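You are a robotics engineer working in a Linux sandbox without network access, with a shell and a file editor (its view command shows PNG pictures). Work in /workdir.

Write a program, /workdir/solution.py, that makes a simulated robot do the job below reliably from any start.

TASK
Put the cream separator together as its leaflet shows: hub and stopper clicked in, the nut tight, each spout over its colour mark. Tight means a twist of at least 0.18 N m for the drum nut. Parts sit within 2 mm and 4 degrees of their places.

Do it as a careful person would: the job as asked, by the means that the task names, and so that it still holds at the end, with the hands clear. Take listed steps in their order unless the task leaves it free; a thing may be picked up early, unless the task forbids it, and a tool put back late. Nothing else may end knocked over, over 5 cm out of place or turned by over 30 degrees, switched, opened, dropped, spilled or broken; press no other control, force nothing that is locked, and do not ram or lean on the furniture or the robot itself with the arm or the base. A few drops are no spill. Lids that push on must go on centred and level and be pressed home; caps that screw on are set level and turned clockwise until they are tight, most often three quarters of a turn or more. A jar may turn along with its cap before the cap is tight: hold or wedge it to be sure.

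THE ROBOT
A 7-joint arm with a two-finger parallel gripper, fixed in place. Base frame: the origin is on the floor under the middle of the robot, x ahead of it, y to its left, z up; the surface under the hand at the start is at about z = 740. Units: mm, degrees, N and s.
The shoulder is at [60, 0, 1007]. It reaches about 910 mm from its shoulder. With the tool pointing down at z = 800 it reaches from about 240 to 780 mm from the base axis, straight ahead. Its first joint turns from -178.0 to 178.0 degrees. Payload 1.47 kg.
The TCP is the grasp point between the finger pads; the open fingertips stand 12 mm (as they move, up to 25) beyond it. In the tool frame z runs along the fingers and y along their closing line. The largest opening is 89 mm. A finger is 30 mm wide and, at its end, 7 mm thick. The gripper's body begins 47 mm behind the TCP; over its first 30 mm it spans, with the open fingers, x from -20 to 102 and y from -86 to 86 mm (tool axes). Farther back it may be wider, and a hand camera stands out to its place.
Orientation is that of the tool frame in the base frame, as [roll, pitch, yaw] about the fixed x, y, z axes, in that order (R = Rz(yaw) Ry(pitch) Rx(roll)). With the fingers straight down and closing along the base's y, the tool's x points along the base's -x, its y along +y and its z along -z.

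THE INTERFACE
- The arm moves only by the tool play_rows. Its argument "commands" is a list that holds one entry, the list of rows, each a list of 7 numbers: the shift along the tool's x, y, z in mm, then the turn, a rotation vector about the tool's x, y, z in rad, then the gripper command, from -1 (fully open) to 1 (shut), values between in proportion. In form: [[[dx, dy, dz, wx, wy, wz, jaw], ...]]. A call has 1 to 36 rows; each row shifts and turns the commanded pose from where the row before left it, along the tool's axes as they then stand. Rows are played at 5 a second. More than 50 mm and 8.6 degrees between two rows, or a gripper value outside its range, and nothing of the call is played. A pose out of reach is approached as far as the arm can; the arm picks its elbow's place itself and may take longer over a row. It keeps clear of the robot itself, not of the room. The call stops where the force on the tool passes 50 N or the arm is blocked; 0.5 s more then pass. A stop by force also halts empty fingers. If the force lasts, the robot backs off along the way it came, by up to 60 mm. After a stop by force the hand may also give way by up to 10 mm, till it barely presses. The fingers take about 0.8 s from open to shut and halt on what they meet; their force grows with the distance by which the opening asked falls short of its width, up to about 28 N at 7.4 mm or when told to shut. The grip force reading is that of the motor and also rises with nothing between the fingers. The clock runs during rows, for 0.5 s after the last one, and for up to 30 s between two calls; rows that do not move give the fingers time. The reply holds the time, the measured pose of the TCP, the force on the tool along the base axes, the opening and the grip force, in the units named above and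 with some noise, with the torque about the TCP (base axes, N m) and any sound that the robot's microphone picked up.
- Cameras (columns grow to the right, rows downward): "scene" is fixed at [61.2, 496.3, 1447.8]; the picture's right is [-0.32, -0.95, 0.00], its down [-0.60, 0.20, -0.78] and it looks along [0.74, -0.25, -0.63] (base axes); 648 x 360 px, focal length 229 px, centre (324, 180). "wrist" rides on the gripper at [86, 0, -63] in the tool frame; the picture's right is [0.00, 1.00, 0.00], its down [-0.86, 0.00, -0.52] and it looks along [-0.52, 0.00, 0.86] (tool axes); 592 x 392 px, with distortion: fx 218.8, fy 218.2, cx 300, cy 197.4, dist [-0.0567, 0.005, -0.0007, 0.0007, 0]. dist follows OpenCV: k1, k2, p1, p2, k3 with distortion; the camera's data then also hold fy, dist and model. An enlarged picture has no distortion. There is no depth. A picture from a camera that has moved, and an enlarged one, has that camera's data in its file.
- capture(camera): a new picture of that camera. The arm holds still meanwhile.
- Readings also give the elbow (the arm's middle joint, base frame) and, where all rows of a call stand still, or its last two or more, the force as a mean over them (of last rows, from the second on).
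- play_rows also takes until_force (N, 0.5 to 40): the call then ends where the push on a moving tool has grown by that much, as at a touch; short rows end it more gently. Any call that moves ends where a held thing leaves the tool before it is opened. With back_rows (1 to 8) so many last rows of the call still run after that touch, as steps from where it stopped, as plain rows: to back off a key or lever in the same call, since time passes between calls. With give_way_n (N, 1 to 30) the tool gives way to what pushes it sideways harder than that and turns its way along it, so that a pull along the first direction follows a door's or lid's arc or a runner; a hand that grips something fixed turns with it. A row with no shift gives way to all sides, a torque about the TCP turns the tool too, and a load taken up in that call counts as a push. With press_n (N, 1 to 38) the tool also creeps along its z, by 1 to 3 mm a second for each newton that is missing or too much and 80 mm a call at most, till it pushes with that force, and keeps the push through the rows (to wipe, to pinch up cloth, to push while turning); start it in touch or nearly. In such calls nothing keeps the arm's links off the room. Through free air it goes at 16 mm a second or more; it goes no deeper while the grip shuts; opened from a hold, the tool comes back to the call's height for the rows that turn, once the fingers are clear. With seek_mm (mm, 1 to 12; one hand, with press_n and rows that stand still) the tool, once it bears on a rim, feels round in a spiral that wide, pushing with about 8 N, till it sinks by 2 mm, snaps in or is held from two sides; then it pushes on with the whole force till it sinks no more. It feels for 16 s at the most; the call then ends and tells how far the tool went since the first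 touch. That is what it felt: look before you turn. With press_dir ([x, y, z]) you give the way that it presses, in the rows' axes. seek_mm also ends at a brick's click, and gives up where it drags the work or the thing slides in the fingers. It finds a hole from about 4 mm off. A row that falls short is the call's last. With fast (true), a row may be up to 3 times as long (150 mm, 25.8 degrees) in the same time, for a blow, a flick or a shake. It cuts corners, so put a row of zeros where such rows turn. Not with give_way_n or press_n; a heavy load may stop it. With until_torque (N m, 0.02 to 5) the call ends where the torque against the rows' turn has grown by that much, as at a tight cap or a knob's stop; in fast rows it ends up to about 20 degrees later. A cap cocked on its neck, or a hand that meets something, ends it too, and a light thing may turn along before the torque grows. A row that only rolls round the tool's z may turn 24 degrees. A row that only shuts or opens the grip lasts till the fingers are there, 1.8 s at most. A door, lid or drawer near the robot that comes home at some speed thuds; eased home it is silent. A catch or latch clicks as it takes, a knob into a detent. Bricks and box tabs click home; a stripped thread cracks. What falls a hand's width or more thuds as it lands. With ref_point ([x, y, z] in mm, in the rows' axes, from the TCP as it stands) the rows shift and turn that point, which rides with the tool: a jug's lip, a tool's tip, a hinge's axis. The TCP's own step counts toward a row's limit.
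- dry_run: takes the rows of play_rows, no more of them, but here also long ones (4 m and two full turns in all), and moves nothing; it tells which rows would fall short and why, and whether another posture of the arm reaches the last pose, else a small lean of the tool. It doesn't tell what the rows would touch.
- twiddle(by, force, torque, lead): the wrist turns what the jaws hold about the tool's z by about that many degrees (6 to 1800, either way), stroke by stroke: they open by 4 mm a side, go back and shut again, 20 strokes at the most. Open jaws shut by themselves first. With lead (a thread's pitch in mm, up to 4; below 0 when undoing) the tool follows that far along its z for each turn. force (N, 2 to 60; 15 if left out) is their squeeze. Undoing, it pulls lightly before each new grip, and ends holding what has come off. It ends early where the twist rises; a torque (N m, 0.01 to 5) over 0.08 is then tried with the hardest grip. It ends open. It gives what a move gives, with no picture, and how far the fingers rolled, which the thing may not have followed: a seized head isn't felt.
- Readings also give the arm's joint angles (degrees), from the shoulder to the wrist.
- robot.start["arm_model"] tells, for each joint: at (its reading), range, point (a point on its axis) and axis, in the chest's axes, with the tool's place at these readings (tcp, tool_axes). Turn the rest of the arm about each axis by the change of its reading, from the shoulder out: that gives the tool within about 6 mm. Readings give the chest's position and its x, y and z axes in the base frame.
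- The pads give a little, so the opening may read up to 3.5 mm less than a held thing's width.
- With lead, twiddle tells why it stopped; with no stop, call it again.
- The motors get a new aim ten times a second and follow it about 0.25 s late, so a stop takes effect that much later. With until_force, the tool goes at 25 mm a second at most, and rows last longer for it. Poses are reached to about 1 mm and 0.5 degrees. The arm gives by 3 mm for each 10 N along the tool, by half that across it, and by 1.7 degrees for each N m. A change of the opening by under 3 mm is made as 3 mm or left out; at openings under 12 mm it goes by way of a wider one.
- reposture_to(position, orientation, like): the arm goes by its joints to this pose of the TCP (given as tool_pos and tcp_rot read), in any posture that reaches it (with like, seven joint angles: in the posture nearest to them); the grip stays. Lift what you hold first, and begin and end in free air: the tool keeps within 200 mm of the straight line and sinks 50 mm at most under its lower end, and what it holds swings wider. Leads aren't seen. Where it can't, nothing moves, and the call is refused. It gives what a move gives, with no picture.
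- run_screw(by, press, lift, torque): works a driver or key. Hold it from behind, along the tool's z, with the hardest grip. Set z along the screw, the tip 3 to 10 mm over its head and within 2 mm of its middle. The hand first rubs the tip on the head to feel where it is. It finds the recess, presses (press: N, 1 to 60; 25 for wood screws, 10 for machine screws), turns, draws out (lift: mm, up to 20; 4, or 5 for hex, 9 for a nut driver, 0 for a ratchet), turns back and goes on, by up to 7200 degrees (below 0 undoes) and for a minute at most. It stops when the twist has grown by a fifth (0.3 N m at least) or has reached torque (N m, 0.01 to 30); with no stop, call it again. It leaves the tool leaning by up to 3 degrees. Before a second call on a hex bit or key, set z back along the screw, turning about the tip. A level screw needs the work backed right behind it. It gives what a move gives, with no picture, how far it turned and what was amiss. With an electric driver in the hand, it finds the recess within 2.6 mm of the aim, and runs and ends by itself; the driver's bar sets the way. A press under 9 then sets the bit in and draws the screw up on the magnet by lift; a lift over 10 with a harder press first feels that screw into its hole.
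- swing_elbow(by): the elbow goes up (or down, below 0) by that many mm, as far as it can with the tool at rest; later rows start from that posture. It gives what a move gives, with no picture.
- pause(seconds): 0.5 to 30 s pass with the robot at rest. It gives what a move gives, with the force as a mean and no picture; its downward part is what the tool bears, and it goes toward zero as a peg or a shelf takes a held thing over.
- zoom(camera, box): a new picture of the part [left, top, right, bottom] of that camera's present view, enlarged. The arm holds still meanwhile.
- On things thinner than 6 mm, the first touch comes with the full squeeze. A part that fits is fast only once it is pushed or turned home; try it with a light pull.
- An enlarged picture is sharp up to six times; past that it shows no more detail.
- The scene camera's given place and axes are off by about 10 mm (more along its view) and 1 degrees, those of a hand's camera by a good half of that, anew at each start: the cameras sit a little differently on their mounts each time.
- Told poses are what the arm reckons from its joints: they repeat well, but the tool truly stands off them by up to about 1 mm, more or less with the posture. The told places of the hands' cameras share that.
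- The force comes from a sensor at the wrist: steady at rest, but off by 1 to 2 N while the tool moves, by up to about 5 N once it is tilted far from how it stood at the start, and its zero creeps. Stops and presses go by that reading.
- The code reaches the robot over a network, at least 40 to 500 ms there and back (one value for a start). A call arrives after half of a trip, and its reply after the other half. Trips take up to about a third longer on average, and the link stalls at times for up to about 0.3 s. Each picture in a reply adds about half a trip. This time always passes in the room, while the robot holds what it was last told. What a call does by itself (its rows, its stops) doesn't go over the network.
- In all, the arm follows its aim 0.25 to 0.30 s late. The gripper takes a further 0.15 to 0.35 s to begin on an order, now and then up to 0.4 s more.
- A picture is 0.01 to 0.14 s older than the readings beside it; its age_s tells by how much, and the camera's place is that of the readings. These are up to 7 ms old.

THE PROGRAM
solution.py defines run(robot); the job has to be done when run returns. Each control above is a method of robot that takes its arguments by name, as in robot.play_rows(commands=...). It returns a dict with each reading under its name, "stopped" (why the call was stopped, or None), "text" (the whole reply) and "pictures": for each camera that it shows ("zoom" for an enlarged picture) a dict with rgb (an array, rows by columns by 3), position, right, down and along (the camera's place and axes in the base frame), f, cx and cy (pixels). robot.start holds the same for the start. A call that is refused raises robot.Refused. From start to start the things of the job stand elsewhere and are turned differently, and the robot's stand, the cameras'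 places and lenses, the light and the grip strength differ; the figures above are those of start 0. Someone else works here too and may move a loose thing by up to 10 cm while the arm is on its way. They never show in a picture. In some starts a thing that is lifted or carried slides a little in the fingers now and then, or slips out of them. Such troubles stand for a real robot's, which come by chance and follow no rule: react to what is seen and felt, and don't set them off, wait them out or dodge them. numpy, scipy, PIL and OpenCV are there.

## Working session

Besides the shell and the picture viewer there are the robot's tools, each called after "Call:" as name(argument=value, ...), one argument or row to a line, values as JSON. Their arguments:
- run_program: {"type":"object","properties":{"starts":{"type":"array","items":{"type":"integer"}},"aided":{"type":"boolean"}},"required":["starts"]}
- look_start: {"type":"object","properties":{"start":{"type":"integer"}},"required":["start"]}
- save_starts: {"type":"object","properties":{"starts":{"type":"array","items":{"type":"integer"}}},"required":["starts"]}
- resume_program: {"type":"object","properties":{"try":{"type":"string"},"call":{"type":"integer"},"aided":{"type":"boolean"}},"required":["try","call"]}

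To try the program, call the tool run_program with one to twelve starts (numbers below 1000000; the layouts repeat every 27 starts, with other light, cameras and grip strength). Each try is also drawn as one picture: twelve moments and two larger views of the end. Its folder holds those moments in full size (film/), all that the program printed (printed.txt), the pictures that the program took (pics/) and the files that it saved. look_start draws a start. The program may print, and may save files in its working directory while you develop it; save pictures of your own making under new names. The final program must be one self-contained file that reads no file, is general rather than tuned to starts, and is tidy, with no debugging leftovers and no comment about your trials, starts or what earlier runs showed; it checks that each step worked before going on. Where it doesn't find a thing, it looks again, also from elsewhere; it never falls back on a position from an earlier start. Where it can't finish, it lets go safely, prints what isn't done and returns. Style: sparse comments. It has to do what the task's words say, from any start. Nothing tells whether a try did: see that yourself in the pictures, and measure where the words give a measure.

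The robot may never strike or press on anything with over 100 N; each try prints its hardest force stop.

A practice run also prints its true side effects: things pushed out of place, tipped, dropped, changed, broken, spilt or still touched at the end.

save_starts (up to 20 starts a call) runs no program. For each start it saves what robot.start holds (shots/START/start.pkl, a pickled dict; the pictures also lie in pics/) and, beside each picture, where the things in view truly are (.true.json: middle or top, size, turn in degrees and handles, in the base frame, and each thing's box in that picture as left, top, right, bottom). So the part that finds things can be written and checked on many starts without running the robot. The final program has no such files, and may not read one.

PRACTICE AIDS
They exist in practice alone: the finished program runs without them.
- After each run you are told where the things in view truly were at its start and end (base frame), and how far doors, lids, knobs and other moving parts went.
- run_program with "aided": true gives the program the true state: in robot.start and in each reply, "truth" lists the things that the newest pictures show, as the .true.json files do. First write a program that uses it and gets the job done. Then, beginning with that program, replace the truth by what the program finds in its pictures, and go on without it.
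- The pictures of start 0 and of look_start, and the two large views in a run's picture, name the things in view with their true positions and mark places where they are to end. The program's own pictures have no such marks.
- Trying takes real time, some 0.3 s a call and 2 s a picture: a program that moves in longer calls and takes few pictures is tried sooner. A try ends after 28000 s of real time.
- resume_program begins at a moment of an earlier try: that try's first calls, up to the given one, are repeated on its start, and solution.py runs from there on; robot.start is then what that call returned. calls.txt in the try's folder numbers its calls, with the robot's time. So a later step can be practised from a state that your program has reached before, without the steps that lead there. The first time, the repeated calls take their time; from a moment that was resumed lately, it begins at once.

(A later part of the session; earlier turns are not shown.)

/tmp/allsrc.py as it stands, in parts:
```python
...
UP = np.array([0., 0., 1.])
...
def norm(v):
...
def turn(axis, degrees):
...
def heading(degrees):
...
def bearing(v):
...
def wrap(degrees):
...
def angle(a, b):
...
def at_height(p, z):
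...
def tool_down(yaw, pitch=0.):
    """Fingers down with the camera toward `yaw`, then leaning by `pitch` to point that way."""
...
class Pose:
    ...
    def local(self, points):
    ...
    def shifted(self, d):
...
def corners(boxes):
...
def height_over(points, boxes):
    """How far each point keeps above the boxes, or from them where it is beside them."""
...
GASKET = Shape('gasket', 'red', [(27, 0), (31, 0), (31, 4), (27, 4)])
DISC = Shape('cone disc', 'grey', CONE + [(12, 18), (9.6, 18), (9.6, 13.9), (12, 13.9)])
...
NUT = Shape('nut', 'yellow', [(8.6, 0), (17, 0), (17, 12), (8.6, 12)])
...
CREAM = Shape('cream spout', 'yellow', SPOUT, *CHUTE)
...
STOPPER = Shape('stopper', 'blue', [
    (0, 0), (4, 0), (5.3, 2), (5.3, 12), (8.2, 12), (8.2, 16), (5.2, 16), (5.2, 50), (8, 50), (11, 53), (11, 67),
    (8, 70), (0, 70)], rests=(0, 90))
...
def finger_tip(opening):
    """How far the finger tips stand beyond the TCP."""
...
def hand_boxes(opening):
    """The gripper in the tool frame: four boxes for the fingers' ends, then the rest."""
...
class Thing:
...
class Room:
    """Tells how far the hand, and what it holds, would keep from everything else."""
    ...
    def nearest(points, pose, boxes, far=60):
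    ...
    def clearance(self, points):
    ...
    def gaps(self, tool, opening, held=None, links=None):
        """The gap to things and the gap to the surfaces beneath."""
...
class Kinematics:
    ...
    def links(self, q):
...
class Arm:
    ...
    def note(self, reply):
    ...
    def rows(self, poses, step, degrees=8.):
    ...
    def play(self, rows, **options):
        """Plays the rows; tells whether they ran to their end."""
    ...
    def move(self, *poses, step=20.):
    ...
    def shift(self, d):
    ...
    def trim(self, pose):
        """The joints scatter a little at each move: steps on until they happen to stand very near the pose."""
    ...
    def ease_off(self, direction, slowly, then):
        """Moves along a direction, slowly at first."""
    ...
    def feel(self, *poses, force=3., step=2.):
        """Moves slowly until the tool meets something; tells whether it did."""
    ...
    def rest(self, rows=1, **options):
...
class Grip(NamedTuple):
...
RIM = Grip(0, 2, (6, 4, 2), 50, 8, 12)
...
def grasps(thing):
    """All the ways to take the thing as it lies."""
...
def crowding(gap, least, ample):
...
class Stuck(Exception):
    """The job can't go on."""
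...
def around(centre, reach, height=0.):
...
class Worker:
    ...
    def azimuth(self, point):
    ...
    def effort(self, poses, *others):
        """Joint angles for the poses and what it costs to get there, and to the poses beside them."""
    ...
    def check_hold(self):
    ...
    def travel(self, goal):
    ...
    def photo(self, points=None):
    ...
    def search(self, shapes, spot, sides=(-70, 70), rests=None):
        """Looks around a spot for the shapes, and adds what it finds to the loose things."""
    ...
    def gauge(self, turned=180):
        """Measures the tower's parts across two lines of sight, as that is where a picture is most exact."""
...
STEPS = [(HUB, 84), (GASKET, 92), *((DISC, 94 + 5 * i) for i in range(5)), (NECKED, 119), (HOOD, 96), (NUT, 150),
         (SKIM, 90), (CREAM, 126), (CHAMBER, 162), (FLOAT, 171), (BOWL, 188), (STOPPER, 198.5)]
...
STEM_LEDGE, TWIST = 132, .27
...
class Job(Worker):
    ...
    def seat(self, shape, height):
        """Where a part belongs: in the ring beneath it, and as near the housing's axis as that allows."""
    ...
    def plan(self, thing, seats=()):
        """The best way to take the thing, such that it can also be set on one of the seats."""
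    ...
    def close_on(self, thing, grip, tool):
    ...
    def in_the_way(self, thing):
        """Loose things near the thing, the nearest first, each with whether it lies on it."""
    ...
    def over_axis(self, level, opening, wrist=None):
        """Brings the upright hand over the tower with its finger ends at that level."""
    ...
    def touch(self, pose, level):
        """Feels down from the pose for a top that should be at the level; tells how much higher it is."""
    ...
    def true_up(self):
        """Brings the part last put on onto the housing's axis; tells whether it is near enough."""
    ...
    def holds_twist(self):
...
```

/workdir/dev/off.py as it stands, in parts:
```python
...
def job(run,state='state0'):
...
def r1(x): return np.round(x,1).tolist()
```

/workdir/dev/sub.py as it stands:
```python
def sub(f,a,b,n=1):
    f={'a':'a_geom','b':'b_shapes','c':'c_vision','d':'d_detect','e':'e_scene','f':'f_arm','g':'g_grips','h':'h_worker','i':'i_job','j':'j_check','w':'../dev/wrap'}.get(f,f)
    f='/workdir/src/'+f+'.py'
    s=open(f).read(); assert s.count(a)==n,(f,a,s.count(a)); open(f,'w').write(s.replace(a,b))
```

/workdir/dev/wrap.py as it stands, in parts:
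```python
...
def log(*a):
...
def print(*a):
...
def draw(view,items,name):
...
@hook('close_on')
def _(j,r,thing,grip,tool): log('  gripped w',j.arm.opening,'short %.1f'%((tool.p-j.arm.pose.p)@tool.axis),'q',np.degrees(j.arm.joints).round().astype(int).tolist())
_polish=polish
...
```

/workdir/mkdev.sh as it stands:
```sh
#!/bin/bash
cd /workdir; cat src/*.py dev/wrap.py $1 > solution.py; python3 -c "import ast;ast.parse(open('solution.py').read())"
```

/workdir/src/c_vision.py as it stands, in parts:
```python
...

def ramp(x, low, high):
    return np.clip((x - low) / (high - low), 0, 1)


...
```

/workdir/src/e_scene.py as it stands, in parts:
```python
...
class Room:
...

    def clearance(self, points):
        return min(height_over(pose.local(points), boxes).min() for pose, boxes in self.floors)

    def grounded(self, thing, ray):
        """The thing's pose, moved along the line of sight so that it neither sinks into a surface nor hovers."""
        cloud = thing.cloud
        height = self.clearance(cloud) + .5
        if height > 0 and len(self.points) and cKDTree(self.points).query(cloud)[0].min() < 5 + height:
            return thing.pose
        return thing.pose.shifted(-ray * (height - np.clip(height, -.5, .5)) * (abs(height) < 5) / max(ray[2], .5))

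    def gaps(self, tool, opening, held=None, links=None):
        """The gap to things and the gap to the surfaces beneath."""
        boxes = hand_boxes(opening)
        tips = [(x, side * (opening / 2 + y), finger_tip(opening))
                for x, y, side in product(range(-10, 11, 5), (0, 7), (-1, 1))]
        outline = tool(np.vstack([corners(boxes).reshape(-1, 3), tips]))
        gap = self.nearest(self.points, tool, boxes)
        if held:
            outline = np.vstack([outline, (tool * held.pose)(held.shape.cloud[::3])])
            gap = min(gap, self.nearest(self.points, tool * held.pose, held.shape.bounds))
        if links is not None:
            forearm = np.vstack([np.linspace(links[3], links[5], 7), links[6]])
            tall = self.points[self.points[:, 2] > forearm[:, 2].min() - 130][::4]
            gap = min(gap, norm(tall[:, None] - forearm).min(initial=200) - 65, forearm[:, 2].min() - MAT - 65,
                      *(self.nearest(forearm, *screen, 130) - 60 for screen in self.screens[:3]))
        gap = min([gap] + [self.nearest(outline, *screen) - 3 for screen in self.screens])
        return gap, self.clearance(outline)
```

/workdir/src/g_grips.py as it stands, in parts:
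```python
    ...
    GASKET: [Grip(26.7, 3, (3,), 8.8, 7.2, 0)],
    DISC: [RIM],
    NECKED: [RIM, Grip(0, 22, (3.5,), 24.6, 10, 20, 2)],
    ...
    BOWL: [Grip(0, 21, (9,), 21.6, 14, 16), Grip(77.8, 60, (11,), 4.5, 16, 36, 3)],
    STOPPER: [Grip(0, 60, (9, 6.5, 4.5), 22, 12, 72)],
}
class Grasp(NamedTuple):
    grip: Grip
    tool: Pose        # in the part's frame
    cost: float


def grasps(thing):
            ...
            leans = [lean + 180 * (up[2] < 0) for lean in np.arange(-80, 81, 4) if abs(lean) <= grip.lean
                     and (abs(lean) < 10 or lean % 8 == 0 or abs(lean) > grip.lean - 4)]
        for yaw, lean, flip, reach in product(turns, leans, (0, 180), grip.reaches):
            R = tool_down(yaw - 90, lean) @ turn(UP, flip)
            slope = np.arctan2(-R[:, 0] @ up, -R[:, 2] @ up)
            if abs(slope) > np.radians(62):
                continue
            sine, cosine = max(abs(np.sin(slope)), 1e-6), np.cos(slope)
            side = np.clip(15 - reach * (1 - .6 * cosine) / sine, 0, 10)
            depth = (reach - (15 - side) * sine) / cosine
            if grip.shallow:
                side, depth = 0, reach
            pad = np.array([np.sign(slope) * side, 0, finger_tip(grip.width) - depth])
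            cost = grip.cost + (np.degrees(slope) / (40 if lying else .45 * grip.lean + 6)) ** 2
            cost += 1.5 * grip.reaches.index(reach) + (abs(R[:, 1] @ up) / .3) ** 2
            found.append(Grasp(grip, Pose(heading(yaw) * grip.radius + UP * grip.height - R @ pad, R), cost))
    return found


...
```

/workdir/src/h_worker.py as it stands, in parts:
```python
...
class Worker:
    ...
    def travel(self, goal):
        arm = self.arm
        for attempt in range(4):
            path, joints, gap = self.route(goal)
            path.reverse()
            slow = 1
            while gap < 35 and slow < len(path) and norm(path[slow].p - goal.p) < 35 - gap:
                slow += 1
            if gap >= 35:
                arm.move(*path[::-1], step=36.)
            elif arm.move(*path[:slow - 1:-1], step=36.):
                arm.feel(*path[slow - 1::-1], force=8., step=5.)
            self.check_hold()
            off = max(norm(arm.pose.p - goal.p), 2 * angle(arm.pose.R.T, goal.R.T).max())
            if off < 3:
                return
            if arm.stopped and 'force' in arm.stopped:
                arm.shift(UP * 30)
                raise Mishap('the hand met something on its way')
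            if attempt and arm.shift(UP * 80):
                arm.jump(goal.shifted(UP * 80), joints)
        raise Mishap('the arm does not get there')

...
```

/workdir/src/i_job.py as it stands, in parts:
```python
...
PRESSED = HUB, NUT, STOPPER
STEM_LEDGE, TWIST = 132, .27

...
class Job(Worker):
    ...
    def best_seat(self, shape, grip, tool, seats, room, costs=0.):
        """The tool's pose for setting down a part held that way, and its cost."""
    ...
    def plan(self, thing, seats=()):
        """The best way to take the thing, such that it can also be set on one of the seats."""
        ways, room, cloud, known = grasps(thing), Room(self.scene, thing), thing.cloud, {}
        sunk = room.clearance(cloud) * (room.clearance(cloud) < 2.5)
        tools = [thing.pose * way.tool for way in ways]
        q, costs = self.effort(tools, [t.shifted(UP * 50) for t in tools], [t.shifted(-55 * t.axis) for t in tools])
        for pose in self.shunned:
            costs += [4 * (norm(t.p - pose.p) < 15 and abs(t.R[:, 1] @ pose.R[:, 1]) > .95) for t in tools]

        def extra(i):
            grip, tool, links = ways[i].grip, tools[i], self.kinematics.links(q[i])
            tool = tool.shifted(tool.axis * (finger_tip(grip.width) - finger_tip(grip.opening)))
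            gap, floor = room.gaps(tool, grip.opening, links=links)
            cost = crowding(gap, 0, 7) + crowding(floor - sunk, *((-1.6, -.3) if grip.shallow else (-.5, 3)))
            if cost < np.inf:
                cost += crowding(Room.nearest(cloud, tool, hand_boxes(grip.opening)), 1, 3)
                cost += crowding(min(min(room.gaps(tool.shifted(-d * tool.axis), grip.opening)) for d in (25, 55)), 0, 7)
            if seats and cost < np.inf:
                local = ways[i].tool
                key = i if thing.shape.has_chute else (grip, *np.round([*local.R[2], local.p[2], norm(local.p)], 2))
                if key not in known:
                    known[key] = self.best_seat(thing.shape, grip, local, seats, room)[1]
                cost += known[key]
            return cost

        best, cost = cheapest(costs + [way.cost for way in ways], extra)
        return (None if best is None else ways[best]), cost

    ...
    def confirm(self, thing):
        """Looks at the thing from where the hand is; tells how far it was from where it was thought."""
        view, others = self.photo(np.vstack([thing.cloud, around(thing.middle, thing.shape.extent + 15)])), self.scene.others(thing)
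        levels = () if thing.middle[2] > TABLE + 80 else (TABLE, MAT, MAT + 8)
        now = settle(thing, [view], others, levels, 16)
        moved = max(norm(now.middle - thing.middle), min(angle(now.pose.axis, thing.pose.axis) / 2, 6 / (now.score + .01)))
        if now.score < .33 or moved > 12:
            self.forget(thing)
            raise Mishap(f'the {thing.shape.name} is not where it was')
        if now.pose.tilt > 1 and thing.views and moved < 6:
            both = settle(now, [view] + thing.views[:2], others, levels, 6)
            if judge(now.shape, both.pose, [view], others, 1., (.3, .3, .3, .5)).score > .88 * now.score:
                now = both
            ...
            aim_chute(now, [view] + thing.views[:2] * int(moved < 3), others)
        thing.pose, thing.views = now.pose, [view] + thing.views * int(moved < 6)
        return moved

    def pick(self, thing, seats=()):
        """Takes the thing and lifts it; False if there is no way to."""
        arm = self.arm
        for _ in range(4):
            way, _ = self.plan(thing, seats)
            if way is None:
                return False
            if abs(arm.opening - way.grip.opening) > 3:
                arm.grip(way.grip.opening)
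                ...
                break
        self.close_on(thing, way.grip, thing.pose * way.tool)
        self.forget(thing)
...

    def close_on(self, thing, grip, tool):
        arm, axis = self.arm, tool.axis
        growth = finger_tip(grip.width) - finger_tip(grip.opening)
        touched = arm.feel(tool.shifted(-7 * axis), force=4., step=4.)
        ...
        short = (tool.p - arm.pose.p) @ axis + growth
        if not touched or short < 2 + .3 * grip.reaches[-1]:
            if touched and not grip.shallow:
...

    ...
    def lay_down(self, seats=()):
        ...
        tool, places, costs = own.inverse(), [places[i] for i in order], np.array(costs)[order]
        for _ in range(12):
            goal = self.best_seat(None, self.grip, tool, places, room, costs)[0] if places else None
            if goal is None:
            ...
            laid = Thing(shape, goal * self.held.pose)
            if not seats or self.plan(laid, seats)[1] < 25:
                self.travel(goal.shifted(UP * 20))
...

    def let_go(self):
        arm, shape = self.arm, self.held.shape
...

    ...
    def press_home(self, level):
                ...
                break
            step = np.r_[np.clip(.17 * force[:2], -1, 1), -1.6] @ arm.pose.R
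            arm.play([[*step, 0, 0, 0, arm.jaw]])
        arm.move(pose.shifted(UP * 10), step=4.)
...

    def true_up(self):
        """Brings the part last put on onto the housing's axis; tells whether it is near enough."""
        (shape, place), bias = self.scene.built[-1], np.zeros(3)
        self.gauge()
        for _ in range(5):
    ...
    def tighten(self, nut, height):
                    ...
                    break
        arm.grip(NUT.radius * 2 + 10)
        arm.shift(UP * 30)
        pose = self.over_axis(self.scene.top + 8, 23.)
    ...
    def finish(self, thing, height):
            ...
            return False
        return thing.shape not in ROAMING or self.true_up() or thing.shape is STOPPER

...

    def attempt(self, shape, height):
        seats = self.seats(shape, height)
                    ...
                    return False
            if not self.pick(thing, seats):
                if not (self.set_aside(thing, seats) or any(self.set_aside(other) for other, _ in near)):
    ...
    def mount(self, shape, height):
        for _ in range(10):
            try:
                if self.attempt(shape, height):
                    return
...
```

```bash
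cd /workdir && cat runs/049_*/log.txt runs/044_*/log.txt | grep " plan " | grep -v None | python3 -c "
import sys,re,collections
d=collections.defaultdict(list)
for l in sys.stdin:
    m=re.search(r'plan (.*) cost ([\d.]+)',l); d[m[1]].append(round(float(m[2])))
for k,v in d.items(): print(k,sorted(v))
"; N=30 W=170 dev/sm 049_start0 049_start9 049_start12; ./py dev/drift.py 049_start0 049_start9 049_start12 | cut -c1-200 | head -30
```

```text
hub [1, 1, 2, 2, 5, 5, 5, 5, 5, 5, 5, 5, 6, 6, 7, 10, 16, 20, 25, 29, 32, 34, 37, 42, 45, 50, 55]
gasket [1, 2, 2, 2, 2, 2, 2, 2, 2, 2, 2, 2, 2, 2, 2, 3, 3, 3]
cone disc [1, 1, 1, 1, 1, 1, 1, 1, 1, 1, 1, 1, 1, 1, 1, 1, 2, 2, 2, 3, 3, 3, 3, 3, 3, 3, 3, 3, 3, 3, 3, 3, 4, 4, 4, 4, 4, 4, 4, 4, 4, 4, 4, 4, 4, 4, 4, 4, 4, 4, 4, 4, 4, 4, 4, 4, 4, 4, 4, 4, 5, 5, 5, 5, 5, 6, 8, 8, 9, 9, 9, 9, 13]
long necked disc [1, 3, 3, 3, 3, 4, 4, 5]
hood [1, 1, 1, 1, 1, 1, 2, 2]
nut [2, 2, 2, 2, 2, 2, 2, 2, 2, 2, 2, 2, 3, 3, 3, 3, 3, 3, 4, 8, 8, 10, 10, 11]
milk bowl [0, 1, 1, 1, 1, 1, 1, 1, 1, 1, 1, 1, 2, 2]
skim milk spout [5, 5, 6, 6, 6, 6, 6, 7]
cream spout [3, 3, 3, 4, 4, 4, 4, 4]
float chamber [1, 1, 2, 2, 2, 3, 3, 3, 3, 3, 4]
float [1, 1, 1, 2, 2, 2, 2, 2, 3, 3]
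stopper [0, 1, 1, 2, 2, 2, 2, 2, 3, 3, 3, 3, 3, 3, 3, 4, 5, 5, 5, 6, 6, 6, 6, 6, 8, 8, 10, 13, 14, 14, 15, 16]
## 049_start0 mounted 16
[86] tower False 0.00 [500.0,21.4,739.2] err [0.0,-0.6,-0.7] tilt 0.0/0
[92] tower False 0.00 [500.1,21.1,739.2] err [0.1,-0.9,-0.7] tilt 0.0/0
[94] tower False 0.00 [500.1,21.1,739.2] err [0.1,-0.9,-0.7] tilt 0.0/0
[400] laid [678.4,-18.6,773.0]
[516] tower False 0.00 [500.0,20.8,739.2] err [0.0,-1.2,-0.7] tilt 0.0/0
[521] plan stopper None
[539] laid [536.2,-247.8,761.0]
[553] tower False 0.20 [500.2,21.0,739.2] err [0.2,-1.0,-0.7] tilt 0.0/0
[610] !! The cream separator is put together.
[611] end,real 1944 s
## 049_start9 mounted 16
[75] plan hub None
[92] laid [309.6,572.3,769.8]
[105] tower False 0.06 [371.4,392.7,738.9] err [0.4,-0.3,-1.0] tilt 0.0/0
[111] tower False 0.00 [371.7,392.5,738.9] err [0.7,-0.5,-1.0] tilt 0.0/0
[113] tower False 0.00 [371.7,392.5,738.9] err [0.7,-0.5,-1.0] tilt 0.0/0
[483] !! Trying again: the fingers did not get round the float.
[488] search ['float'] [('float',[795.9,85.2,748.0],'0.76','err [-0.1,0.2,0.0] tilt 0.0/0')]
[532] tower False 0.00 [371.9,392.3,738.9] err [0.9,-0.7,-1.0] tilt 0.0/0
[596] !! The cream separator is put together.
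[597] end,real 2026 s
## 049_start12 mounted 16
[88] tower False 0.00 [545.9,117.3,737.9] err [-2.1,-0.7,-2.0] tilt 0.0/0
[405] tower False 0.25 [545.5,116.7,737.9] err [-2.5,-1.3,-2.0] tilt 0.0/0
[514] tower False 0.00 [545.4,117.2,737.9] err [-2.6,-0.8,-2.0] tilt 0.0/0
[534] tower False 0.14 [545.7,117.6,737.9] err [-2.3,-0.4,-2.0] tilt 0.0/0
[543] tower False 0.07 [545.7,117.6,737.9] err [-2.3,-0.4,-2.0] tilt 0.0/0
[574] !! The cream separator is put together.
[575] end,real 1781 s
049_start0
  311 hood -1+0
  421 hood -1+0 skim mi -1-0
  445 hood -1+0 skim mi -1-0 cream s -1-1
  470 hood -1+0 skim mi -1-0 cream s -1-1 float c +0+0
  492 hood -1+0 skim mi -1-0 cream s -1-1 float c +0+0 float +0+0
  516 hood -1+0 skim mi -1-0 cream s -1-1 float c -1+0 float -1+0 milk bo -1+0
  596 hood -1+0 skim mi -1-0 cream s -1-1 float c -2-1 float -2-1 milk bo -3-1
  608 hood -1+0 skim mi -1-0 cream s -1-1 float c -2-1 float -2-1 milk bo -1-1
049_start9
  338 hood -1-1
  391 hood +2-2
  414 hood +2-2 skim mi -0-1
  442 hood +2-2 skim mi -0-1 cream s -0-1
  469 hood +2-2 skim mi -0-1 cream s -0-1 float c -1+0
  506 hood +2-2 skim mi -0-1 cream s -0-1 float c -1+0 float +0+0
  532 hood +2-2 skim mi -0-1 cream s -0-1 float c +0+0 float +0+0 milk bo +0-1
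  582 hood +2-2 skim mi -0-1 cream s -0-1 float c +0+0 float +0+0 milk bo -1-1
  594 hood +2-2 skim mi -0-1 cream s -0-1 float c +0+0 float +0+0 milk bo +0-1
049_start12
  312 hood +0+1
  332 hood +0+0
  412 hood +0+0 skim mi -1-1
  436 hood +0+0 skim mi -1-1 cream s -1-0
  467 hood +0+0 skim mi -1+0 cream s -1-0 float c -1+0
  490 hood +0+0 skim mi -1+0 cream s -1-0 float c -1+0 float -1+0
  514 hood +0+0 skim mi -1+0 cream s -1-0 float c -1+0 float -1+0 milk bo -1+0
  550 hood +0+0 skim mi -1+0 cream s -1-0 float c -1+0 float -1+0 milk bo -2+0
  572 hood +0+0 skim mi -1+0 cream s -1-0 float c -1+0 float -1+1 milk bo -2+1
```

```bash
cd /workdir && dev/lg 049_start9 325 415 | grep -v "tower\|held" | cut -c1-190; echo; dev/lg 049_start0 540 611 | grep -v "tower\|held" | cut -c1-210; sed -n 120,175p dev/wrap.py
```

```text
[335] lowered True [[1.3,1.0,3.2],[1.6,0.8,3.0],[-1.1,-0.2,0.1]] F [-0.6,-0.4,0.4] w 61.6
[338] inspect True 0.72 [-1.1,-0.6,0.0] err [0.5,-0.3,-1.1] tilt 0.0/0 views 1
[343] gauge [(-51,39),(39,39)] err [0.5,-0.4,-1.0] hood -0.8-0.3
[343] == MOUNTED hood 96 call 343
[343] plan nut cost 2.5 w 34 lean 8 tool tilt 8 [180.5,399.9,778.2]
[346] confirm nut moved 4.5 0.70 err [0.8,0.3,-0.8] tilt 0.7/0
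[346] plan nut cost 1.6 w 34 lean 8 tool tilt 9 [182.6,400.2,777.4]
[348] confirm nut moved 2.6 0.70 err [0.8,0.2,-1.0] tilt 0.1/0
[348] plan nut cost 1.6 w 34 lean 8 tool tilt 8 [182.5,399.8,777.2]
[350] confirm nut moved 3.1 0.70 err [0.6,0.2,-0.8] tilt 0.5/0
[350] plan nut cost 1.7 w 34 lean 8 tool tilt 8 [182.2,400.0,777.4]
[352] confirm nut moved 3.4 0.70 err [0.6,0.2,-0.8] tilt 0.8/0
[356] gripped w 34.0 short -0.4
[363] lowered True [[-0.1,-0.4,8.8]] F [-0.1,-0.2,-0.2] w 34.0
[366] inspect True 0.72 [-0.6,-1.2,7.8] err [-0.3,-2.0,-2.4] tilt 0.2/0 views 1
[374] . twiddle 374 ['fingers rolled: 1000.0','strokes: 7'] [371.3,392.3,919.9] F [-0.5,0.1,-0.5] w 51.1
[375] . twiddle 375 ['fingers rolled: 900.0','strokes: 6'] [371.4,392.8,916.6] F [-0.3,-0.4,-0.2] w 51.1
[376] . twiddle 376 the twist at the wrist rose to the torque asked for ['fingers rolled: 132.0','strokes: 3'] [371.3,392.4,916.5] F [-0.2,-
[380] twist True
[387] touch 162.0 +0.9
[388] == MOUNTED nut 150 call 388
[393] gauge [(-141,39),(127,40)] err [0.5,-1.0,-1.0] hood +1.5-1.0
[393] mark 179.8 rel -45.2
[393] plan skim milk spout cost 6.8 w 4.6 lean 16 tool tilt 16 [478.4,210.0,801.7]
[397] confirm skim milk spout moved 1.1 0.79 err [0.4,-0.4,-0.8] tilt 0.2/0 yaw 0.5
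[401] gripped w 4.9 short 0.4
[402] mark 179.8 rel -45.2
[411] lowered True [[0.3,0.3,-0.1]] F [0.4,-0.6,0.2] w 4.9
[414] inspect True 0.74 [-0.1,-0.3,0.0] err [1.0,0.8,-1.1] tilt 0.0/0 yaw 0.3 views 1

[543] confirm stopper moved 2.2 0.85 no truth
[543] plan stopper cost 2.0 w 22 lean 72 tool tilt 14 [536.2,-217.7,780.5]
[545] confirm stopper moved 0.7 0.83 no truth
[549] gripped w 21.5 short -0.1
[557] gauge [(-46,39),(43,40)] err [0.2,-1.6,-0.7] skim mi -0.0+0.1 cream s -0.1+0.2 float c -0.4+0.6 milk bo -0.8+0.3
[563] lowered True [[-0.3,0.0,0.2]] F [-0.6,0.0,-0.3] w 21.5
[566] inspect True 0.76 [-1.5,-0.1,0.0] no truth views 1
[573] touch 268.5 +1.6
[591] . play_rows 591 ['heard: snap'] [499.7,21.3,1032.2] F [-2.5,0.2,20.6] w 0.0
[598] gauge [(-46,39),(43,40)] err [-0.1,-1.5,-0.7] skim mi +0.1+0.1 cream s +0.0+0.2 float c -1.6-0.2 milk bo -1.9-0.5 stopper -1.6+0.7
[605] nudge 156 [0.0,0.0,198.5]
[610] gauge [(-46,39),(43,40)] err [-0.4,-1.5,-0.7] skim mi +0.2+0.2 cream s +0.2+0.4 float c -1.4-0.2 milk bo -0.5-0.9 stopper -0.3+0.3
[610] == MOUNTED stopper 198.5 call 610
[610] !! The cream separator is put together.
[611] end,real 1944 s
@hook('pinch_gasket')
def _(j,r,p,off): log('  pinched',r1(off))
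@hook('centre_gasket')
def _(j,r,*a): log('  centred',r)
@hook('lay_down')
def _(j,r,*a): log('  laid',r1(j.scene.loose[-1].middle))
@hook('touch')
def _(j,r,pose,level): log('  touch',level,'%+.1f'%r)
@hook('find_mark')
def _(j,r,shape):
    r=j.marks[shape][1]; h=[t for t in DEV.truth if t['name']=='separator housing']; log('  mark %.1f'%r,'rel %.1f'%wrap(r-h[0]['yaw']+90) if h else '')
@hook('holds_twist')
def _(j,r): log('  twist',r)
SHAPES={v.name:v for v in NAMES.values()}
def save(j,name=None):
    s=j.scene; P=lambda p:(p.p,p.R); st=j.start
    pickle.dump(dict(told=P(j.camera.told),offset=P(j.arm.offset),start={k:v for k,v in st.items()},fix=P(j.camera.fix),boards=[P(b) for b in s.boards],borders=[P(b) for b in s.borders],screens=[(P(a),b) for a,b in s.screens],base=P(s.base),
        built=[(a.name,P(b)) for a,b in s.built],loose=[(t.shape.name,P(t.pose),t.score) for t in s.loose],marks={k.name:(P(Pose(v[0])),v[1]) for k,v in j.marks.items()}),open(name or 'state%d.pkl'%DEV.n,'wb'))
def restore(j,d):
    if 'told' in d: j.camera.told=Pose(*d['told']); j.arm.offset=Pose(*d['offset'])
    s=j.scene; j.camera.fix=Pose(*d['fix']); s.boards=[Pose(*b) for b in d['boards']]; s.borders=[Pose(*b) for b in d['borders']]; s.screens=[(Pose(*a),b) for a,b in d['screens']]
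    s.base=Pose(*d['base']); s.built=[(SHAPES[a],Pose(*b)) for a,b in d['built']]; s.loose=[Thing(SHAPES[a],Pose(*b),c) for a,b,c in d['loose']]; s.unknown_top=None
    j.marks={SHAPES[k]:(v[0][0],v[1]) for k,v in d['marks'].items()}; j.steps=STEPS[len(s.built)-1:]
@hook('mount')
def _(j,r,shape,h): log('== MOUNTED',shape.name,h,'call',DEV.n); save(j)
_run=run
def run(robot):
    init=Job.__init__
    def init2(j,r):
        DEV.job=j
        if 'RESUME' in globals():
            now=r.start; d=pickle.load(open(RESUME if isinstance(RESUME,str) else RESUME[min(RESUME,key=lambda t:abs(t-now['time_s']))],'rb')); r.start=d['start']; init(j,r); j.arm.note(now); j.arm.jaw=max(-1.,1-2*j.arm.opening/88.8); restore(j,d); j.arm.note(now); j.get_bearings=lambda:None
            j.survey=lambda *a,**k:j.__dict__.pop('survey')
        else: init(j,r)
        j.start=r.start
        if 'tweak' in globals(): tweak(j)
    Job.__init__=init2
    try: _run(Spy(robot))
    except Exception: log(traceback.format_exc()); builtins.print('CRASH')
    finally:
        Job.__init__=init
        j=DEV.job; pickle.dump(dict(moves=DEV.moves,pics=DEV.pics,start=j.start,told=(j.camera.told.p,j.camera.told.R),fix=(j.camera.fix.p,j.camera.fix.R)),open('pics.pkl','wb')); log('end, real %.0f s'%(time.time()-DEV.t0))
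```

```bash
cd /workdir && cat > /tmp/e.py <<'E'
from sub import *
# ---- room
sub('e','''    def clearance(self, points):
        return min(height_over(pose.local(points), boxes).min() for pose, boxes in self.floors)
''','''    def clearance(self, points, measure=height_over):
        return min(measure(pose.local(points), boxes).min() for pose, boxes in self.floors)

    def floor(self, tool, opening):
        """How far the finger ends would keep above the surfaces."""
        return self.clearance(tool(finger_ends(opening)))
''')
sub('e',"height = self.clearance(cloud) + .5","height = self.clearance(cloud, box_distance) + .5")
sub('e','''        tips = [(x, side * (opening / 2 + y), finger_tip(opening))
                for x, y, side in product(range(-10, 11, 5), (0, 7), (-1, 1))]
        outline = tool(np.vstack([corners(boxes).reshape(-1, 3), tips]))
''','''        outline = tool(np.vstack([corners(boxes).reshape(-1, 3), finger_ends(opening)]))
''')
sub('c','''def ramp(x, low, high):''','''def finger_ends(opening):
    """Points on the edges of the fingers, near their ends."""
    rim = [(x, 0) for x in range(-15, 16, 5)] + list(product((-15, 15), (4, 8, 13)))
    return np.array([(x, side * (opening / 2 + y), finger_tip(opening) - back)
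                     for (x, back), y, side in product(rim, (0, 7), (-1, 1))])


def ramp(x, low, high):''')
# ---- grips
sub('g','''    tool: Pose        # in the part's frame
    cost: float
''','''    tool: Pose        # in the part's frame
    reach: float
    cost: float
''')
sub('g','''            side = np.clip(15 - reach * (1 - .6 * cosine) / sine, 0, 10)
            depth = (reach - (15 - side) * sine) / cosine
            if grip.shallow:
                side, depth = 0, reach
''','''            side = np.clip(15 - reach * (1 - .6 * cosine) / sine, 0, 10)
            if grip.shallow:
                side = np.clip(15 - (reach - 1.7) / sine, 0, 13.5)
            depth = (reach - (15 - side) * sine) / cosine
''')
sub('g',"R @ pad, R), cost))","R @ pad, R), reach, cost))")
sub('g',"    DISC: [RIM],","    DISC: [RIM, Grip(0, 2, (4, 2), 50, 8, 40, 8)],")
sub('g',"    STOPPER: [Grip(0, 60, (9, 6.5, 4.5), 22, 12, 72)],","    STOPPER: [Grip(0, 60, (9, 6.5, 4.5), 22, 12, 72), Grip(0, 32, (6, 4), 10.4, 14, 0, 5)],")
# ---- plan
sub('i','''        sunk = room.clearance(cloud) * (room.clearance(cloud) < 2.5)
''','''        sunk = room.clearance(cloud, box_distance)
        sunk = max(sunk, -2) * (sunk < 2.5)
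''')
sub('i',"costs += [4 * (norm","costs += [6 * (norm")
sub('i','''            grip, tool, links = ways[i].grip, tools[i], self.kinematics.links(q[i])
            tool = tool.shifted(tool.axis * (finger_tip(grip.width) - finger_tip(grip.opening)))
            gap, floor = room.gaps(tool, grip.opening, links=links)
            cost = crowding(gap, 0, 7) + crowding(floor - sunk, *((-1.6, -.3) if grip.shallow else (-.5, 3)))
            if cost < np.inf:
                cost += crowding(Room.nearest(cloud, tool, hand_boxes(grip.opening)), 1, 3)
                cost += crowding(min(min(room.gaps(tool.shifted(-d * tool.axis), grip.opening)) for d in (25, 55)), 0, 7)
''','''            grip, shut = ways[i].grip, tools[i]
            tool = shut.shifted(shut.axis * (finger_tip(grip.width) - finger_tip(grip.opening)))
            floor = min(room.floor(tool.shifted(-d * tool.axis), grip.opening) for d in (0, 5, 10, 16))
            cost = crowding(min(floor, room.floor(shut, grip.width)) - sunk, *((-1.6, -.3) if grip.shallow else (-.5, 3)))
            if cost < np.inf:
                gap, floor = room.gaps(tool, grip.opening, links=self.kinematics.links(q[i]))
                cost += crowding(min(gap, floor + 9, room.gaps(shut, grip.width)[0] + 2), 0, 7)
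            if cost < np.inf:
                cost += crowding(Room.nearest(cloud, tool, hand_boxes(grip.opening)), 1, 3)
                cost += crowding(Room.nearest(cloud, shut, hand_boxes(grip.width)), -2.5, -2)
                cost += crowding(min(min(room.gaps(tool.shifted(-d * tool.axis), grip.opening)) for d in (25, 55)), 0, 7)
''')
sub('i','''        thing.pose, thing.views = now.pose, [view] + thing.views * int(moved < 6)
        return moved
''','''        thing.views, moved = [view] + thing.views * int(moved < 6), distance(now)
        thing.pose = now.pose
        return moved
''')
sub('i','''        moved = max(norm(now.middle - thing.middle), min(angle(now.pose.axis, thing.pose.axis) / 2, 6 / (now.score + .01)))
''','''
        def distance(to):
            return max(norm(to.middle - thing.middle), min(angle(to.pose.axis, thing.pose.axis) / 2, 6 / (to.score + .01)))

        moved = distance(now)
''')
sub('i','''            way, _ = self.plan(thing, seats)
            if way is None:
                return False
''','''            way, cost = self.plan(thing, seats)
            if way is None or (seats and cost > 24 and self.plan(thing)[1] < cost - 14):
                return False
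''')
sub('i',"self.plan(laid, seats)[1] < 25","self.plan(laid, seats)[1] < 20")
sub('i',"self.close_on(thing, way.grip, thing.pose * way.tool)","self.close_on(thing, way)")
sub('i','''    def close_on(self, thing, grip, tool):
        arm, axis = self.arm, tool.axis
''','''    def close_on(self, thing, way):
        grip, tool = way.grip, thing.pose * way.tool
        arm, axis = self.arm, tool.axis
''')
sub('i',"short < 2 + .3 * grip.reaches[-1]:","short < 2 + way.reach - .7 * grip.reaches[-1]:")
sub('w',"def _(j,r,thing,grip,tool): log('  gripped w',j.arm.opening,'short %.1f'%((tool.p-j.arm.pose.p)@tool.axis),","def _(j,r,thing,way): tool=thing.pose*way.tool; log('  gripped w',j.arm.opening,'reach',way.reach,'short %.1f'%((tool.p-j.arm.pose.p)@tool.axis),")
# ---- press
sub('i','''            step = np.r_[np.clip(.17 * force[:2], -1, 1), -1.6] @ arm.pose.R
''','''            step = (np.r_[np.clip(.17 * force[:2], -1, 1), -1.6] + .3 * heading(self.azimuth(pose.p))) @ arm.pose.R
''')
# ---- nut
sub('i','''        arm = self.arm
        pose = self.over_axis(self.scene.top + 8, NUT.radius * 2 + 10, -70)
        arm.feel(Pose(at_height(pose.p, min(nut.pose.p[2], self.scene.base.p[2] + height + 11) + 3 + finger_tip(34)), pose.R))
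        arm.grip(0)
        arm.play([[0, 0, 0, 0, 0, np.radians(10), arm.jaw]] * 12, press_n=5, until_torque=.3)
        tight = False
        for _ in range(5):
            arm.note(self.robot.twiddle(by=1800, force=15, torque=.3, lead=1.5))
            if 'torque' in (arm.stopped or ''):
                tight = self.holds_twist()
                if tight:
                    break
        arm.grip(NUT.radius * 2 + 10)
        arm.shift(UP * 30)
        pose = self.over_axis(self.scene.top + 8, 23.)
        high = self.touch(pose, height + NUT.height)
        arm.move(pose)
        return tight and abs(high) < 2
''','''        arm, hood = self.arm, self.scene.built[-2]
        self.take_nut(min(nut.pose.p[2] - self.scene.base.p[2], height + 11), -70)
        arm.play([[0, 0, 0, 0, 0, np.radians(10), arm.jaw]] * 12, press_n=5, until_torque=.3)
        for retries in (3, 2, 1, 0):
            tight = any(self.screw_down() for _ in range(5))
            arm.grip(NUT_OPENING)
            arm.shift(UP * 30)
            self.gauge()
            if not (tight and retries) or norm(hood[1].p[:2]) < 1.45:
                break
            self.take_nut(height, 60)
            arm.play([[0, 0, 0, 0, 0, np.radians(-10), arm.jaw]] * 12)
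            arm.grip(NUT_OPENING)
            arm.shift(UP * 30)
            self.true_up(hood)
            self.take_nut(height, -70)
        pose = self.over_axis(self.scene.top + 8, 23.)
        high = self.touch(pose, height + NUT.height)
        arm.move(pose)
        return tight and abs(high) < 2

    def take_nut(self, level, wrist):
        pose = self.over_axis(self.scene.top + 8, NUT_OPENING, wrist)
        self.arm.feel(Pose(at_height(pose.p, self.scene.base.p[2] + level + 3 + finger_tip(2 * NUT.radius)), pose.R))
        self.arm.grip(0)

    def screw_down(self):
        self.arm.note(self.robot.twiddle(by=1800, force=15, torque=.3, lead=1.5))
        return 'torque' in (self.arm.stopped or '') and self.holds_twist()
''')
sub('i',"        arm.grip(NUT.radius * 2 + 10)\n        return tight","        arm.grip(NUT_OPENING)\n        return tight")
sub('i',"STEM_LEDGE, TWIST = 132, .27","STEM_LEDGE, TWIST, NUT_OPENING = 132, .27, 44.")
sub('i','''    def true_up(self):
        """Brings the part last put on onto the housing's axis; tells whether it is near enough."""
        (shape, place), bias = self.scene.built[-1], np.zeros(3)
''','''    def true_up(self, part):
        """Brings a part of the tower onto the housing's axis; tells whether it is near enough."""
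        (shape, place), bias = part, np.zeros(3)
''')
sub('i',"self.true_up() or","self.true_up(self.scene.built[-1]) or")
E
./py /tmp/e.py && cat > dev/why.py <<'E'
from off import *
def why(j,thing,top=6):
    ways,room,cloud=grasps(thing),Room(j.scene,thing),thing.cloud
    sunk=room.clearance(cloud,box_distance)
    print(thing.shape.name,r1(thing.middle),'tilt %.0f az %.0f'%(thing.pose.tilt,wrap(bearing(thing.pose.axis)-j.azimuth(thing.middle))),'clear %.1f'%sunk,'near',[(o.shape.name,on) for o,on in j.in_the_way(thing)])
    sunk=max(sunk,-2)*(sunk<2.5)
    tools=[thing.pose*w.tool for w in ways]; q,costs=j.effort(tools,[t.shifted(UP*50) for t in tools],[t.shifted(-55*t.axis) for t in tools]); rows=[]
    for i,w in enumerate(ways):
        if not np.isfinite(costs[i]): continue
        g=w.grip; s=tools[i]; t=s.shifted(s.axis*(finger_tip(g.width)-finger_tip(g.opening))); L=j.kinematics.links(q[i])
        gap=room.gaps(t,g.opening,links=L)[0]; own=Room.nearest(cloud,t,hand_boxes(g.opening)); back=min(min(room.gaps(t.shifted(-d*t.axis),g.opening)) for d in (25,55))
        floor=min(room.floor(s,g.width),*(room.floor(t.shifted(-d*t.axis),g.opening) for d in (0,5,10,16))); own2=Room.nearest(cloud,s,hand_boxes(g.width)); gap2=room.gaps(s,g.width)[0]
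        f=floor-sunk+(1.6 if g.shallow else .5)
        rows.append((min(gap,f,own-1,back,own2+2.5,gap2+2),'gap %.1f (no arm %.1f, shut %.1f) floor %.1f own %.1f/%.1f back %.1f lean %.0f tilt %.0f w %g h %g reach %g'%(gap,room.gaps(t,g.opening)[0],gap2,floor,own,own2,back,angle(w.tool.axis,-UP),angle(t.axis,-UP),g.width,g.height,w.reach)))
    rows.sort(key=lambda r:-r[0]); print(len(ways),'ways',len(rows),'reachable',sum(r[0]>0 for r in rows),'free')
    for r in rows[:top]: print('  ',r[1])
def plans(j,only=None):
    for t in j.scene.loose:
        if only and t.shape not in only: continue
        h=dict(STEPS)[t.shape]; t0=time.time()
        if t.shape.has_chute: j.marks.setdefault(t.shape,(j.scene.base.p,j.azimuth(j.scene.base.p)+180+(45 if t.shape is CREAM else -45)))
        seats=[j.seat(t.shape,h)*Pose(R=turn(UP,y)) for y in range(0,360,360 if t.shape.has_chute else 20)]
        o=[]
        for s in (seats,()):
            w,c=j.plan(t,s); o.append('None' if w is None else '%.0f w%g lean %.0f reach %g'%(c,w.grip.width,angle(w.tool.axis,-UP),w.reach))
            if w is not None and c<12: break
        print('  ',t.shape.name,'tilt %.0f'%t.pose.tilt,' | '.join(o),'%.1fs'%(time.time()-t0))
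E
cat > /tmp/a.py <<'E'
from why import *
for run,st,only in (('049_start6','state234',None),('049_start18','state0',None),('049_start13','state521',None),('049_start5','state163',[DISC])):
    print(run); j=job(run,st); plans(j,only)
E
./py /tmp/a.py
```

```text
049_start6
   skim milk spout tilt 0 5 w4.6 lean 0 reach 12 14.5s
   cream spout tilt 0 3 w4.6 lean 8 reach 14 5.6s
   float chamber tilt 10 4 w4.6 lean 40 reach 14 0.4s
   milk bowl tilt 1 1 w21.6 lean 0 reach 9 0.3s
   float tilt 0 1 w48 lean 0 reach 5 0.2s
   long necked disc tilt 0 1 w50 lean 0 reach 6 0.4s
   stopper tilt 71 4 w22 lean 42 reach 9 1.2s
   nut tilt 0 1 w34 lean 4 reach 7 0.9s
   cone disc tilt 10 12 w50 lean 24 reach 4 0.7s
   hood tilt 12 4 w62 lean 32 reach 15 0.4s
049_start18
   skim milk spout tilt 0 5 w4.6 lean 4 reach 12 8.4s
   cream spout tilt 0 3 w4.6 lean 8 reach 14 4.7s
   milk bowl tilt 0 1 w21.6 lean 0 reach 9 0.3s
   float chamber tilt 7 3 w4.6 lean 24 reach 14 0.5s
   float tilt 1 1 w48 lean 4 reach 5 0.2s
   hub tilt 107 21 w18 lean 96 reach 6 | 4 w18 lean 102 reach 6 6.7s
   cone disc tilt 0 1 w50 lean 0 reach 6 0.6s
   stopper tilt 85 7 w22 lean 90 reach 4.5 2.1s
   hood tilt 0 1 w62 lean 0 reach 15 0.5s
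   long necked disc tilt 0 3 w24.6 lean 0 reach 3.5 0.6s
   gasket tilt 0 1 w8.8 lean 0 reach 3 0.5s
   cone disc tilt 20 2 w50 lean 8 reach 6 0.6s
   cone disc tilt 20 2 w50 lean 12 reach 6 0.5s
   cone disc tilt 0 4 w50 lean 0 reach 2 0.8s
   nut tilt 0 2 w34 lean 16 reach 7 0.4s
   cone disc tilt 0 4 w50 lean 0 reach 2 0.9s
049_start13
   stopper tilt 98 None | 9 w10.4 lean 126 reach 4 3.5s
049_start5
   cone disc tilt 0 1 w50 lean 0 reach 6 0.6s
   cone disc tilt 0 4 w50 lean 0 reach 2 0.8s
   cone disc tilt 0 4 w50 lean 4 reach 2 0.9s
   cone disc tilt 0 1 w50 lean 0 reach 6 0.6s
```

```bash
cd /workdir && cat > /tmp/e.py <<'E'
from sub import *
sub('i','''    def pick(self, thing, seats=()):
        """Takes the thing and lifts it; False if there is no way to."""''','''    def pick(self, thing, seats=(), choosy=False):
        """Takes the thing and lifts it; False if there is no way to, or, when choosy, only a poor one."""''')
sub('i',"(seats and cost > 24 and self.plan(thing)[1] < cost - 14)","(choosy and cost > 18 and self.plan(thing)[1] < cost - 12)")
sub('i',"    def attempt(self, shape, height):","    def attempt(self, shape, height, choosy):")
sub('i',"if not self.pick(thing, seats):","if not self.pick(thing, seats, choosy):")
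sub('i','''        for _ in range(10):
            try:
                if self.attempt(shape, height):''','''        for tries in range(12):
            try:
                if self.attempt(shape, height, tries % 3 == 0):''')
s=open('/workdir/src/i_job.py').read()
a=s.index('        for _ in range(12):\n            goal = self.best_seat(None'); b=s.index('    def let_go')
s=s[:a]+'''        choices = []
        while places and len(choices) < 12 and not (choices and choices[-1][0] < 12):
            goal = self.best_seat(None, self.grip, tool, places, room, costs)[0]
            if goal is None:
                break
            laid = Thing(shape, goal * own_in_hand)
            choices.append((self.plan(laid, seats)[1] if seats else 0, goal, laid))
            costs += [9 * (norm(place.p - laid.pose.p) < 70 and angle(place.axis, laid.pose.axis) < 20) for place in places]
        if not choices:
            raise Stuck(f'there is no room to lay down the {shape.name}')
        _, goal, laid = min(choices, key=lambda choice: choice[0])
        self.travel(goal.shifted(UP * 20))
        self.arm.feel(goal.shifted(-UP * 3), force=2.5)
        self.check_hold()
        self.let_go()
        scene.loose.append(laid)

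'''.replace('own_in_hand','own')+s[b:]
open('/workdir/src/i_job.py','w').write(s)
E
./py /tmp/e.py; grep -n "^132 \|^234 " runs/044_start11/calls.txt runs/049_start6/calls.txt; dev/lg 044_start11 120 150 | cut -c1-160
cat > dev/t_neck.py <<'E'

RESUME={400:'/workdir/runs/044_start11/state132.pkl',600:'/workdir/runs/049_start6/state234.pkl'}
def tweak(j):
    if len(j.steps)<14:
        j.steps=j.steps[:1]; return
    def assemble():
        s=j.scene; arm=j.arm
        g=[t for t in s.loose if t.shape is GASKET][0]
        d=min((t for t in s.loose if t.shape is DISC),key=lambda t:norm(t.middle-g.middle))
        yaw0=j.azimuth(d.middle)
        for k,(opening,up,yaw) in enumerate([(28,0,0),(28,.5,0),(28,0,30),(28,.5,30),(28,1,0),(28,-.5,0),(30,1,0),(30,1.5,30),(28,0,-30),(28,.5,-30)]):
            arm.grip(opening)
            j.travel(Pose(d.pose((0,0,16.2+finger_tip(opening)+55)),tool_down(yaw0+yaw)))
            j.confirm(d)
            T=Pose(d.pose((0,0,16.2+finger_tip(opening))),tool_down(yaw0+yaw))
            arm.move(T.shifted(UP*7)); arm.trim(T.shifted(UP*7))
            t=arm.feel(T.shifted(-UP*5),step=1.); z=arm.pose.p-T.p; f=arm.force
            arm.shift(UP*up) if up else None
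            z2=arm.pose.p[2]-T.p[2]
            arm.grip(0); w=arm.opening; f2=arm.force
            arm.ease_off(UP,12,30); arm.rest(5)
            log('NECK',opening,up,yaw,'touch',t,r1(z),r1(f),'z %.1f'%z2,'w',w,r1(f2),'after',arm.opening)
            v=j.photo(around(d.middle+UP*15,45)); draw(v,[],'neck')
            if arm.opening>15: arm.feel(T.shifted(-UP*2),force=2.)
            arm.grip(32); arm.shift(UP*20)
    j.assemble=assemble
E
./mkdev.sh dev/t_neck.py
```

```text
runs/044_start11/calls.txt:132:132 327.9 s play_rows
runs/049_start6/calls.txt:132:132 315.7 s play_rows
runs/049_start6/calls.txt:234:234 569.0 s play_rows
[130] . play_rows 130 ['heard: snap'] [458.6,60.2,928.1] F [-3.3,-1.2,26.7] w 0.0
[132] == MOUNTED hub 84 call 132
[132] plan cone disc None
[132] plan gasket None
[132] plan gasket None
[132] plan cone disc None
[132] !! Trying again: there is no way to take the gasket.
[137] search ['gasket'] [('gasket',[389.9,305.4,745.0],'0.27','err [5.9,8.4,-15.0] tilt 10.1/0')]
[137] plan cone disc cost 1.0 w 50 lean 4 tool tilt 4 [385.4,296.9,776.5]
[140] confirm cone disc moved 1.1 0.89 err [0.9,-0.7,-1.0] tilt 0.4/0
[142] !! Trying again: the fingers did not get round the cone disc.
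[142] plan gasket cost 2.0 w 8.8 lean 0 tool tilt 10 [396.7,284.0,772.0]
[145] confirm FAILED 0.43 err [-6.1,3.0,-14.1] tilt 26.6/0
[145] !! Trying again: the gasket is not where it was.
[150] search ['gasket','cone disc'] [('gasket',[384.9,296.6,760.0],'0.66','err [0.9,-0.4,-0.0] tilt 0.0/0'),('cone disc',[384.1,297.2,767.0]
[150] plan cone disc None
[150] plan gasket None
[150] plan gasket None
[150] plan cone disc None
[150] !! Trying again: there is no way to take the gasket.
```

Call:
resume_program(
  try="044_start11",
  call=132,
  aided=true,
)

```text
start 11: the program ran to its end; ended at 552 s after 159 calls; force stops 0; side effects: none; picture: runs/050_start11/film.png
truly, at the start (base frame, mm): separator housing middle [458.0, 61.0, 790.0], turned -92.0 degrees; rubber gasket middle [384.0, 297.0, 760.0], turned -90.0 degrees; cone disc middle [383.0, 298.0, 767.0], turned -124.0 degrees; cone disc middle [571.0, 323.0, 759.0], turned 2.0 degrees; cone disc middle [526.0, 392.0, 759.0], turned 6.0 degrees; cone disc middle [485.0, 211.0, 767.0], turned -90.0 degrees; cone disc middle [473.0, 521.0, 755.0], turned 48.0 degrees; long necked disc middle [385.0, 383.0, 770.0], turned -90.0 degrees; drum hood middle [653.0, 316.0, 777.0], turned -73.0 degrees; skim milk spout middle [431.0, -113.0, 771.0], turned -90.0 degrees; cream spout middle [422.0, -281.0, 771.0], turned -13.0 degrees; float chamber middle [669.0, 471.0, 763.0], turned -58.0 degrees; hollow float middle [661.0, -395.0, 754.0], turned -24.0 degrees; milk bowl middle [663.0, -167.0, 783.0], turned 7.0 degrees; drum hub middle [637.0, 203.0, 765.0], turned 122.0 degrees; drum nut middle [325.0, 196.0, 752.0], turned 6.0 degrees
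truly, at the end (base frame, mm): separator housing middle [458.0, 61.0, 790.0], turned -92.0 degrees; rubber gasket middle [387.0, 299.0, 760.0], turned -91.0 degrees; cone disc middle [388.0, 300.0, 767.0], turned -122.0 degrees; cone disc middle [571.0, 323.0, 759.0], turned 2.0 degrees; cone disc middle [526.0, 392.0, 759.0], turned 6.0 degrees; cone disc middle [485.0, 211.0, 767.0], turned -90.0 degrees; cone disc middle [473.0, 522.0, 755.0], turned 48.0 degrees; long necked disc middle [385.0, 383.0, 770.0], turned -90.0 degrees; drum hood middle [653.0, 316.0, 777.0], turned -73.0 degrees; skim milk spout middle [431.0, -113.0, 771.0], turned -90.0 degrees; cream spout middle [422.0, -281.0, 771.0], turned -13.0 degrees; float chamber middle [669.0, 471.0, 763.0], turned -58.0 degrees; hollow float middle [661.0, -395.0, 754.0], turned -24.0 degrees; milk bowl middle [663.0, -167.0, 783.0], turned 7.0 degrees; drum hub middle [457.0, 61.0, 864.0], turned 83.0 degrees; drum nut middle [325.0, 196.0, 752.0], turned 6.0 degrees
The cream separator is put together.
```

Call:
resume_program(
  try="049_start6",
  call=234,
  aided=true,
)

```text
start 6: the program ran to its end; ended at 635 s after 26 calls; force stops 0; side effects: none; picture: runs/051_start6/film.png
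truly, at the start (base frame, mm): separator housing middle [590.0, 65.0, 790.0], turned -90.0 degrees; rubber gasket middle [487.0, 313.0, 760.0], turned -86.0 degrees; cone disc middle [608.0, 548.0, 755.0], turned -24.0 degrees; cone disc middle [581.0, 406.0, 767.0], turned -86.0 degrees; cone disc middle [637.0, 338.0, 759.0], turned -180.0 degrees; cone disc middle [560.0, 214.0, 759.0], turned -89.0 degrees; cone disc middle [436.0, 479.0, 759.0], turned -81.0 degrees; long necked disc middle [481.0, 399.0, 770.0], turned -86.0 degrees; drum hood middle [780.0, 335.0, 773.0], turned 160.0 degrees; skim milk spout middle [538.0, -135.0, 771.0], turned 53.0 degrees; cream spout middle [523.0, -297.0, 771.0], turned -5.0 degrees; float chamber middle [757.0, 489.0, 764.0], turned 45.0 degrees; hollow float middle [681.0, -320.0, 758.0], turned -172.0 degrees; milk bowl middle [747.0, -166.0, 783.0], turned 87.0 degrees; drum hub middle [699.0, 250.0, 770.0], turned 33.0 degrees; drum nut middle [467.0, 198.0, 756.0], turned 42.0 degrees
truly, at the end (base frame, mm): separator housing middle [590.0, 65.0, 790.0], turned -90.0 degrees; rubber gasket middle [590.0, 65.0, 834.0], turned -87.0 degrees; cone disc middle [590.0, 65.0, 864.0], turned -176.0 degrees; cone disc middle [590.0, 65.0, 844.0], turned -130.0 degrees; cone disc middle [590.0, 65.0, 854.0], turned 145.0 degrees; cone disc middle [590.0, 65.0, 849.0], turned -113.0 degrees; cone disc middle [590.0, 66.0, 859.0], turned -139.0 degrees; long necked disc middle [481.0, 399.0, 770.0], turned -86.0 degrees; drum hood middle [780.0, 335.0, 773.0], turned 160.0 degrees; skim milk spout middle [538.0, -135.0, 771.0], turned 53.0 degrees; cream spout middle [523.0, -297.0, 771.0], turned -5.0 degrees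; float chamber middle [757.0, 489.0, 764.0], turned 45.0 degrees; hollow float middle [681.0, -320.0, 758.0], turned -172.0 degrees; milk bowl middle [747.0, -166.0, 783.0], turned 87.0 degrees; drum hub middle [590.0, 65.0, 864.0], turned -25.0 degrees; drum nut middle [467.0, 198.0, 756.0], turned 42.0 degrees
The cream separator is put together.
```

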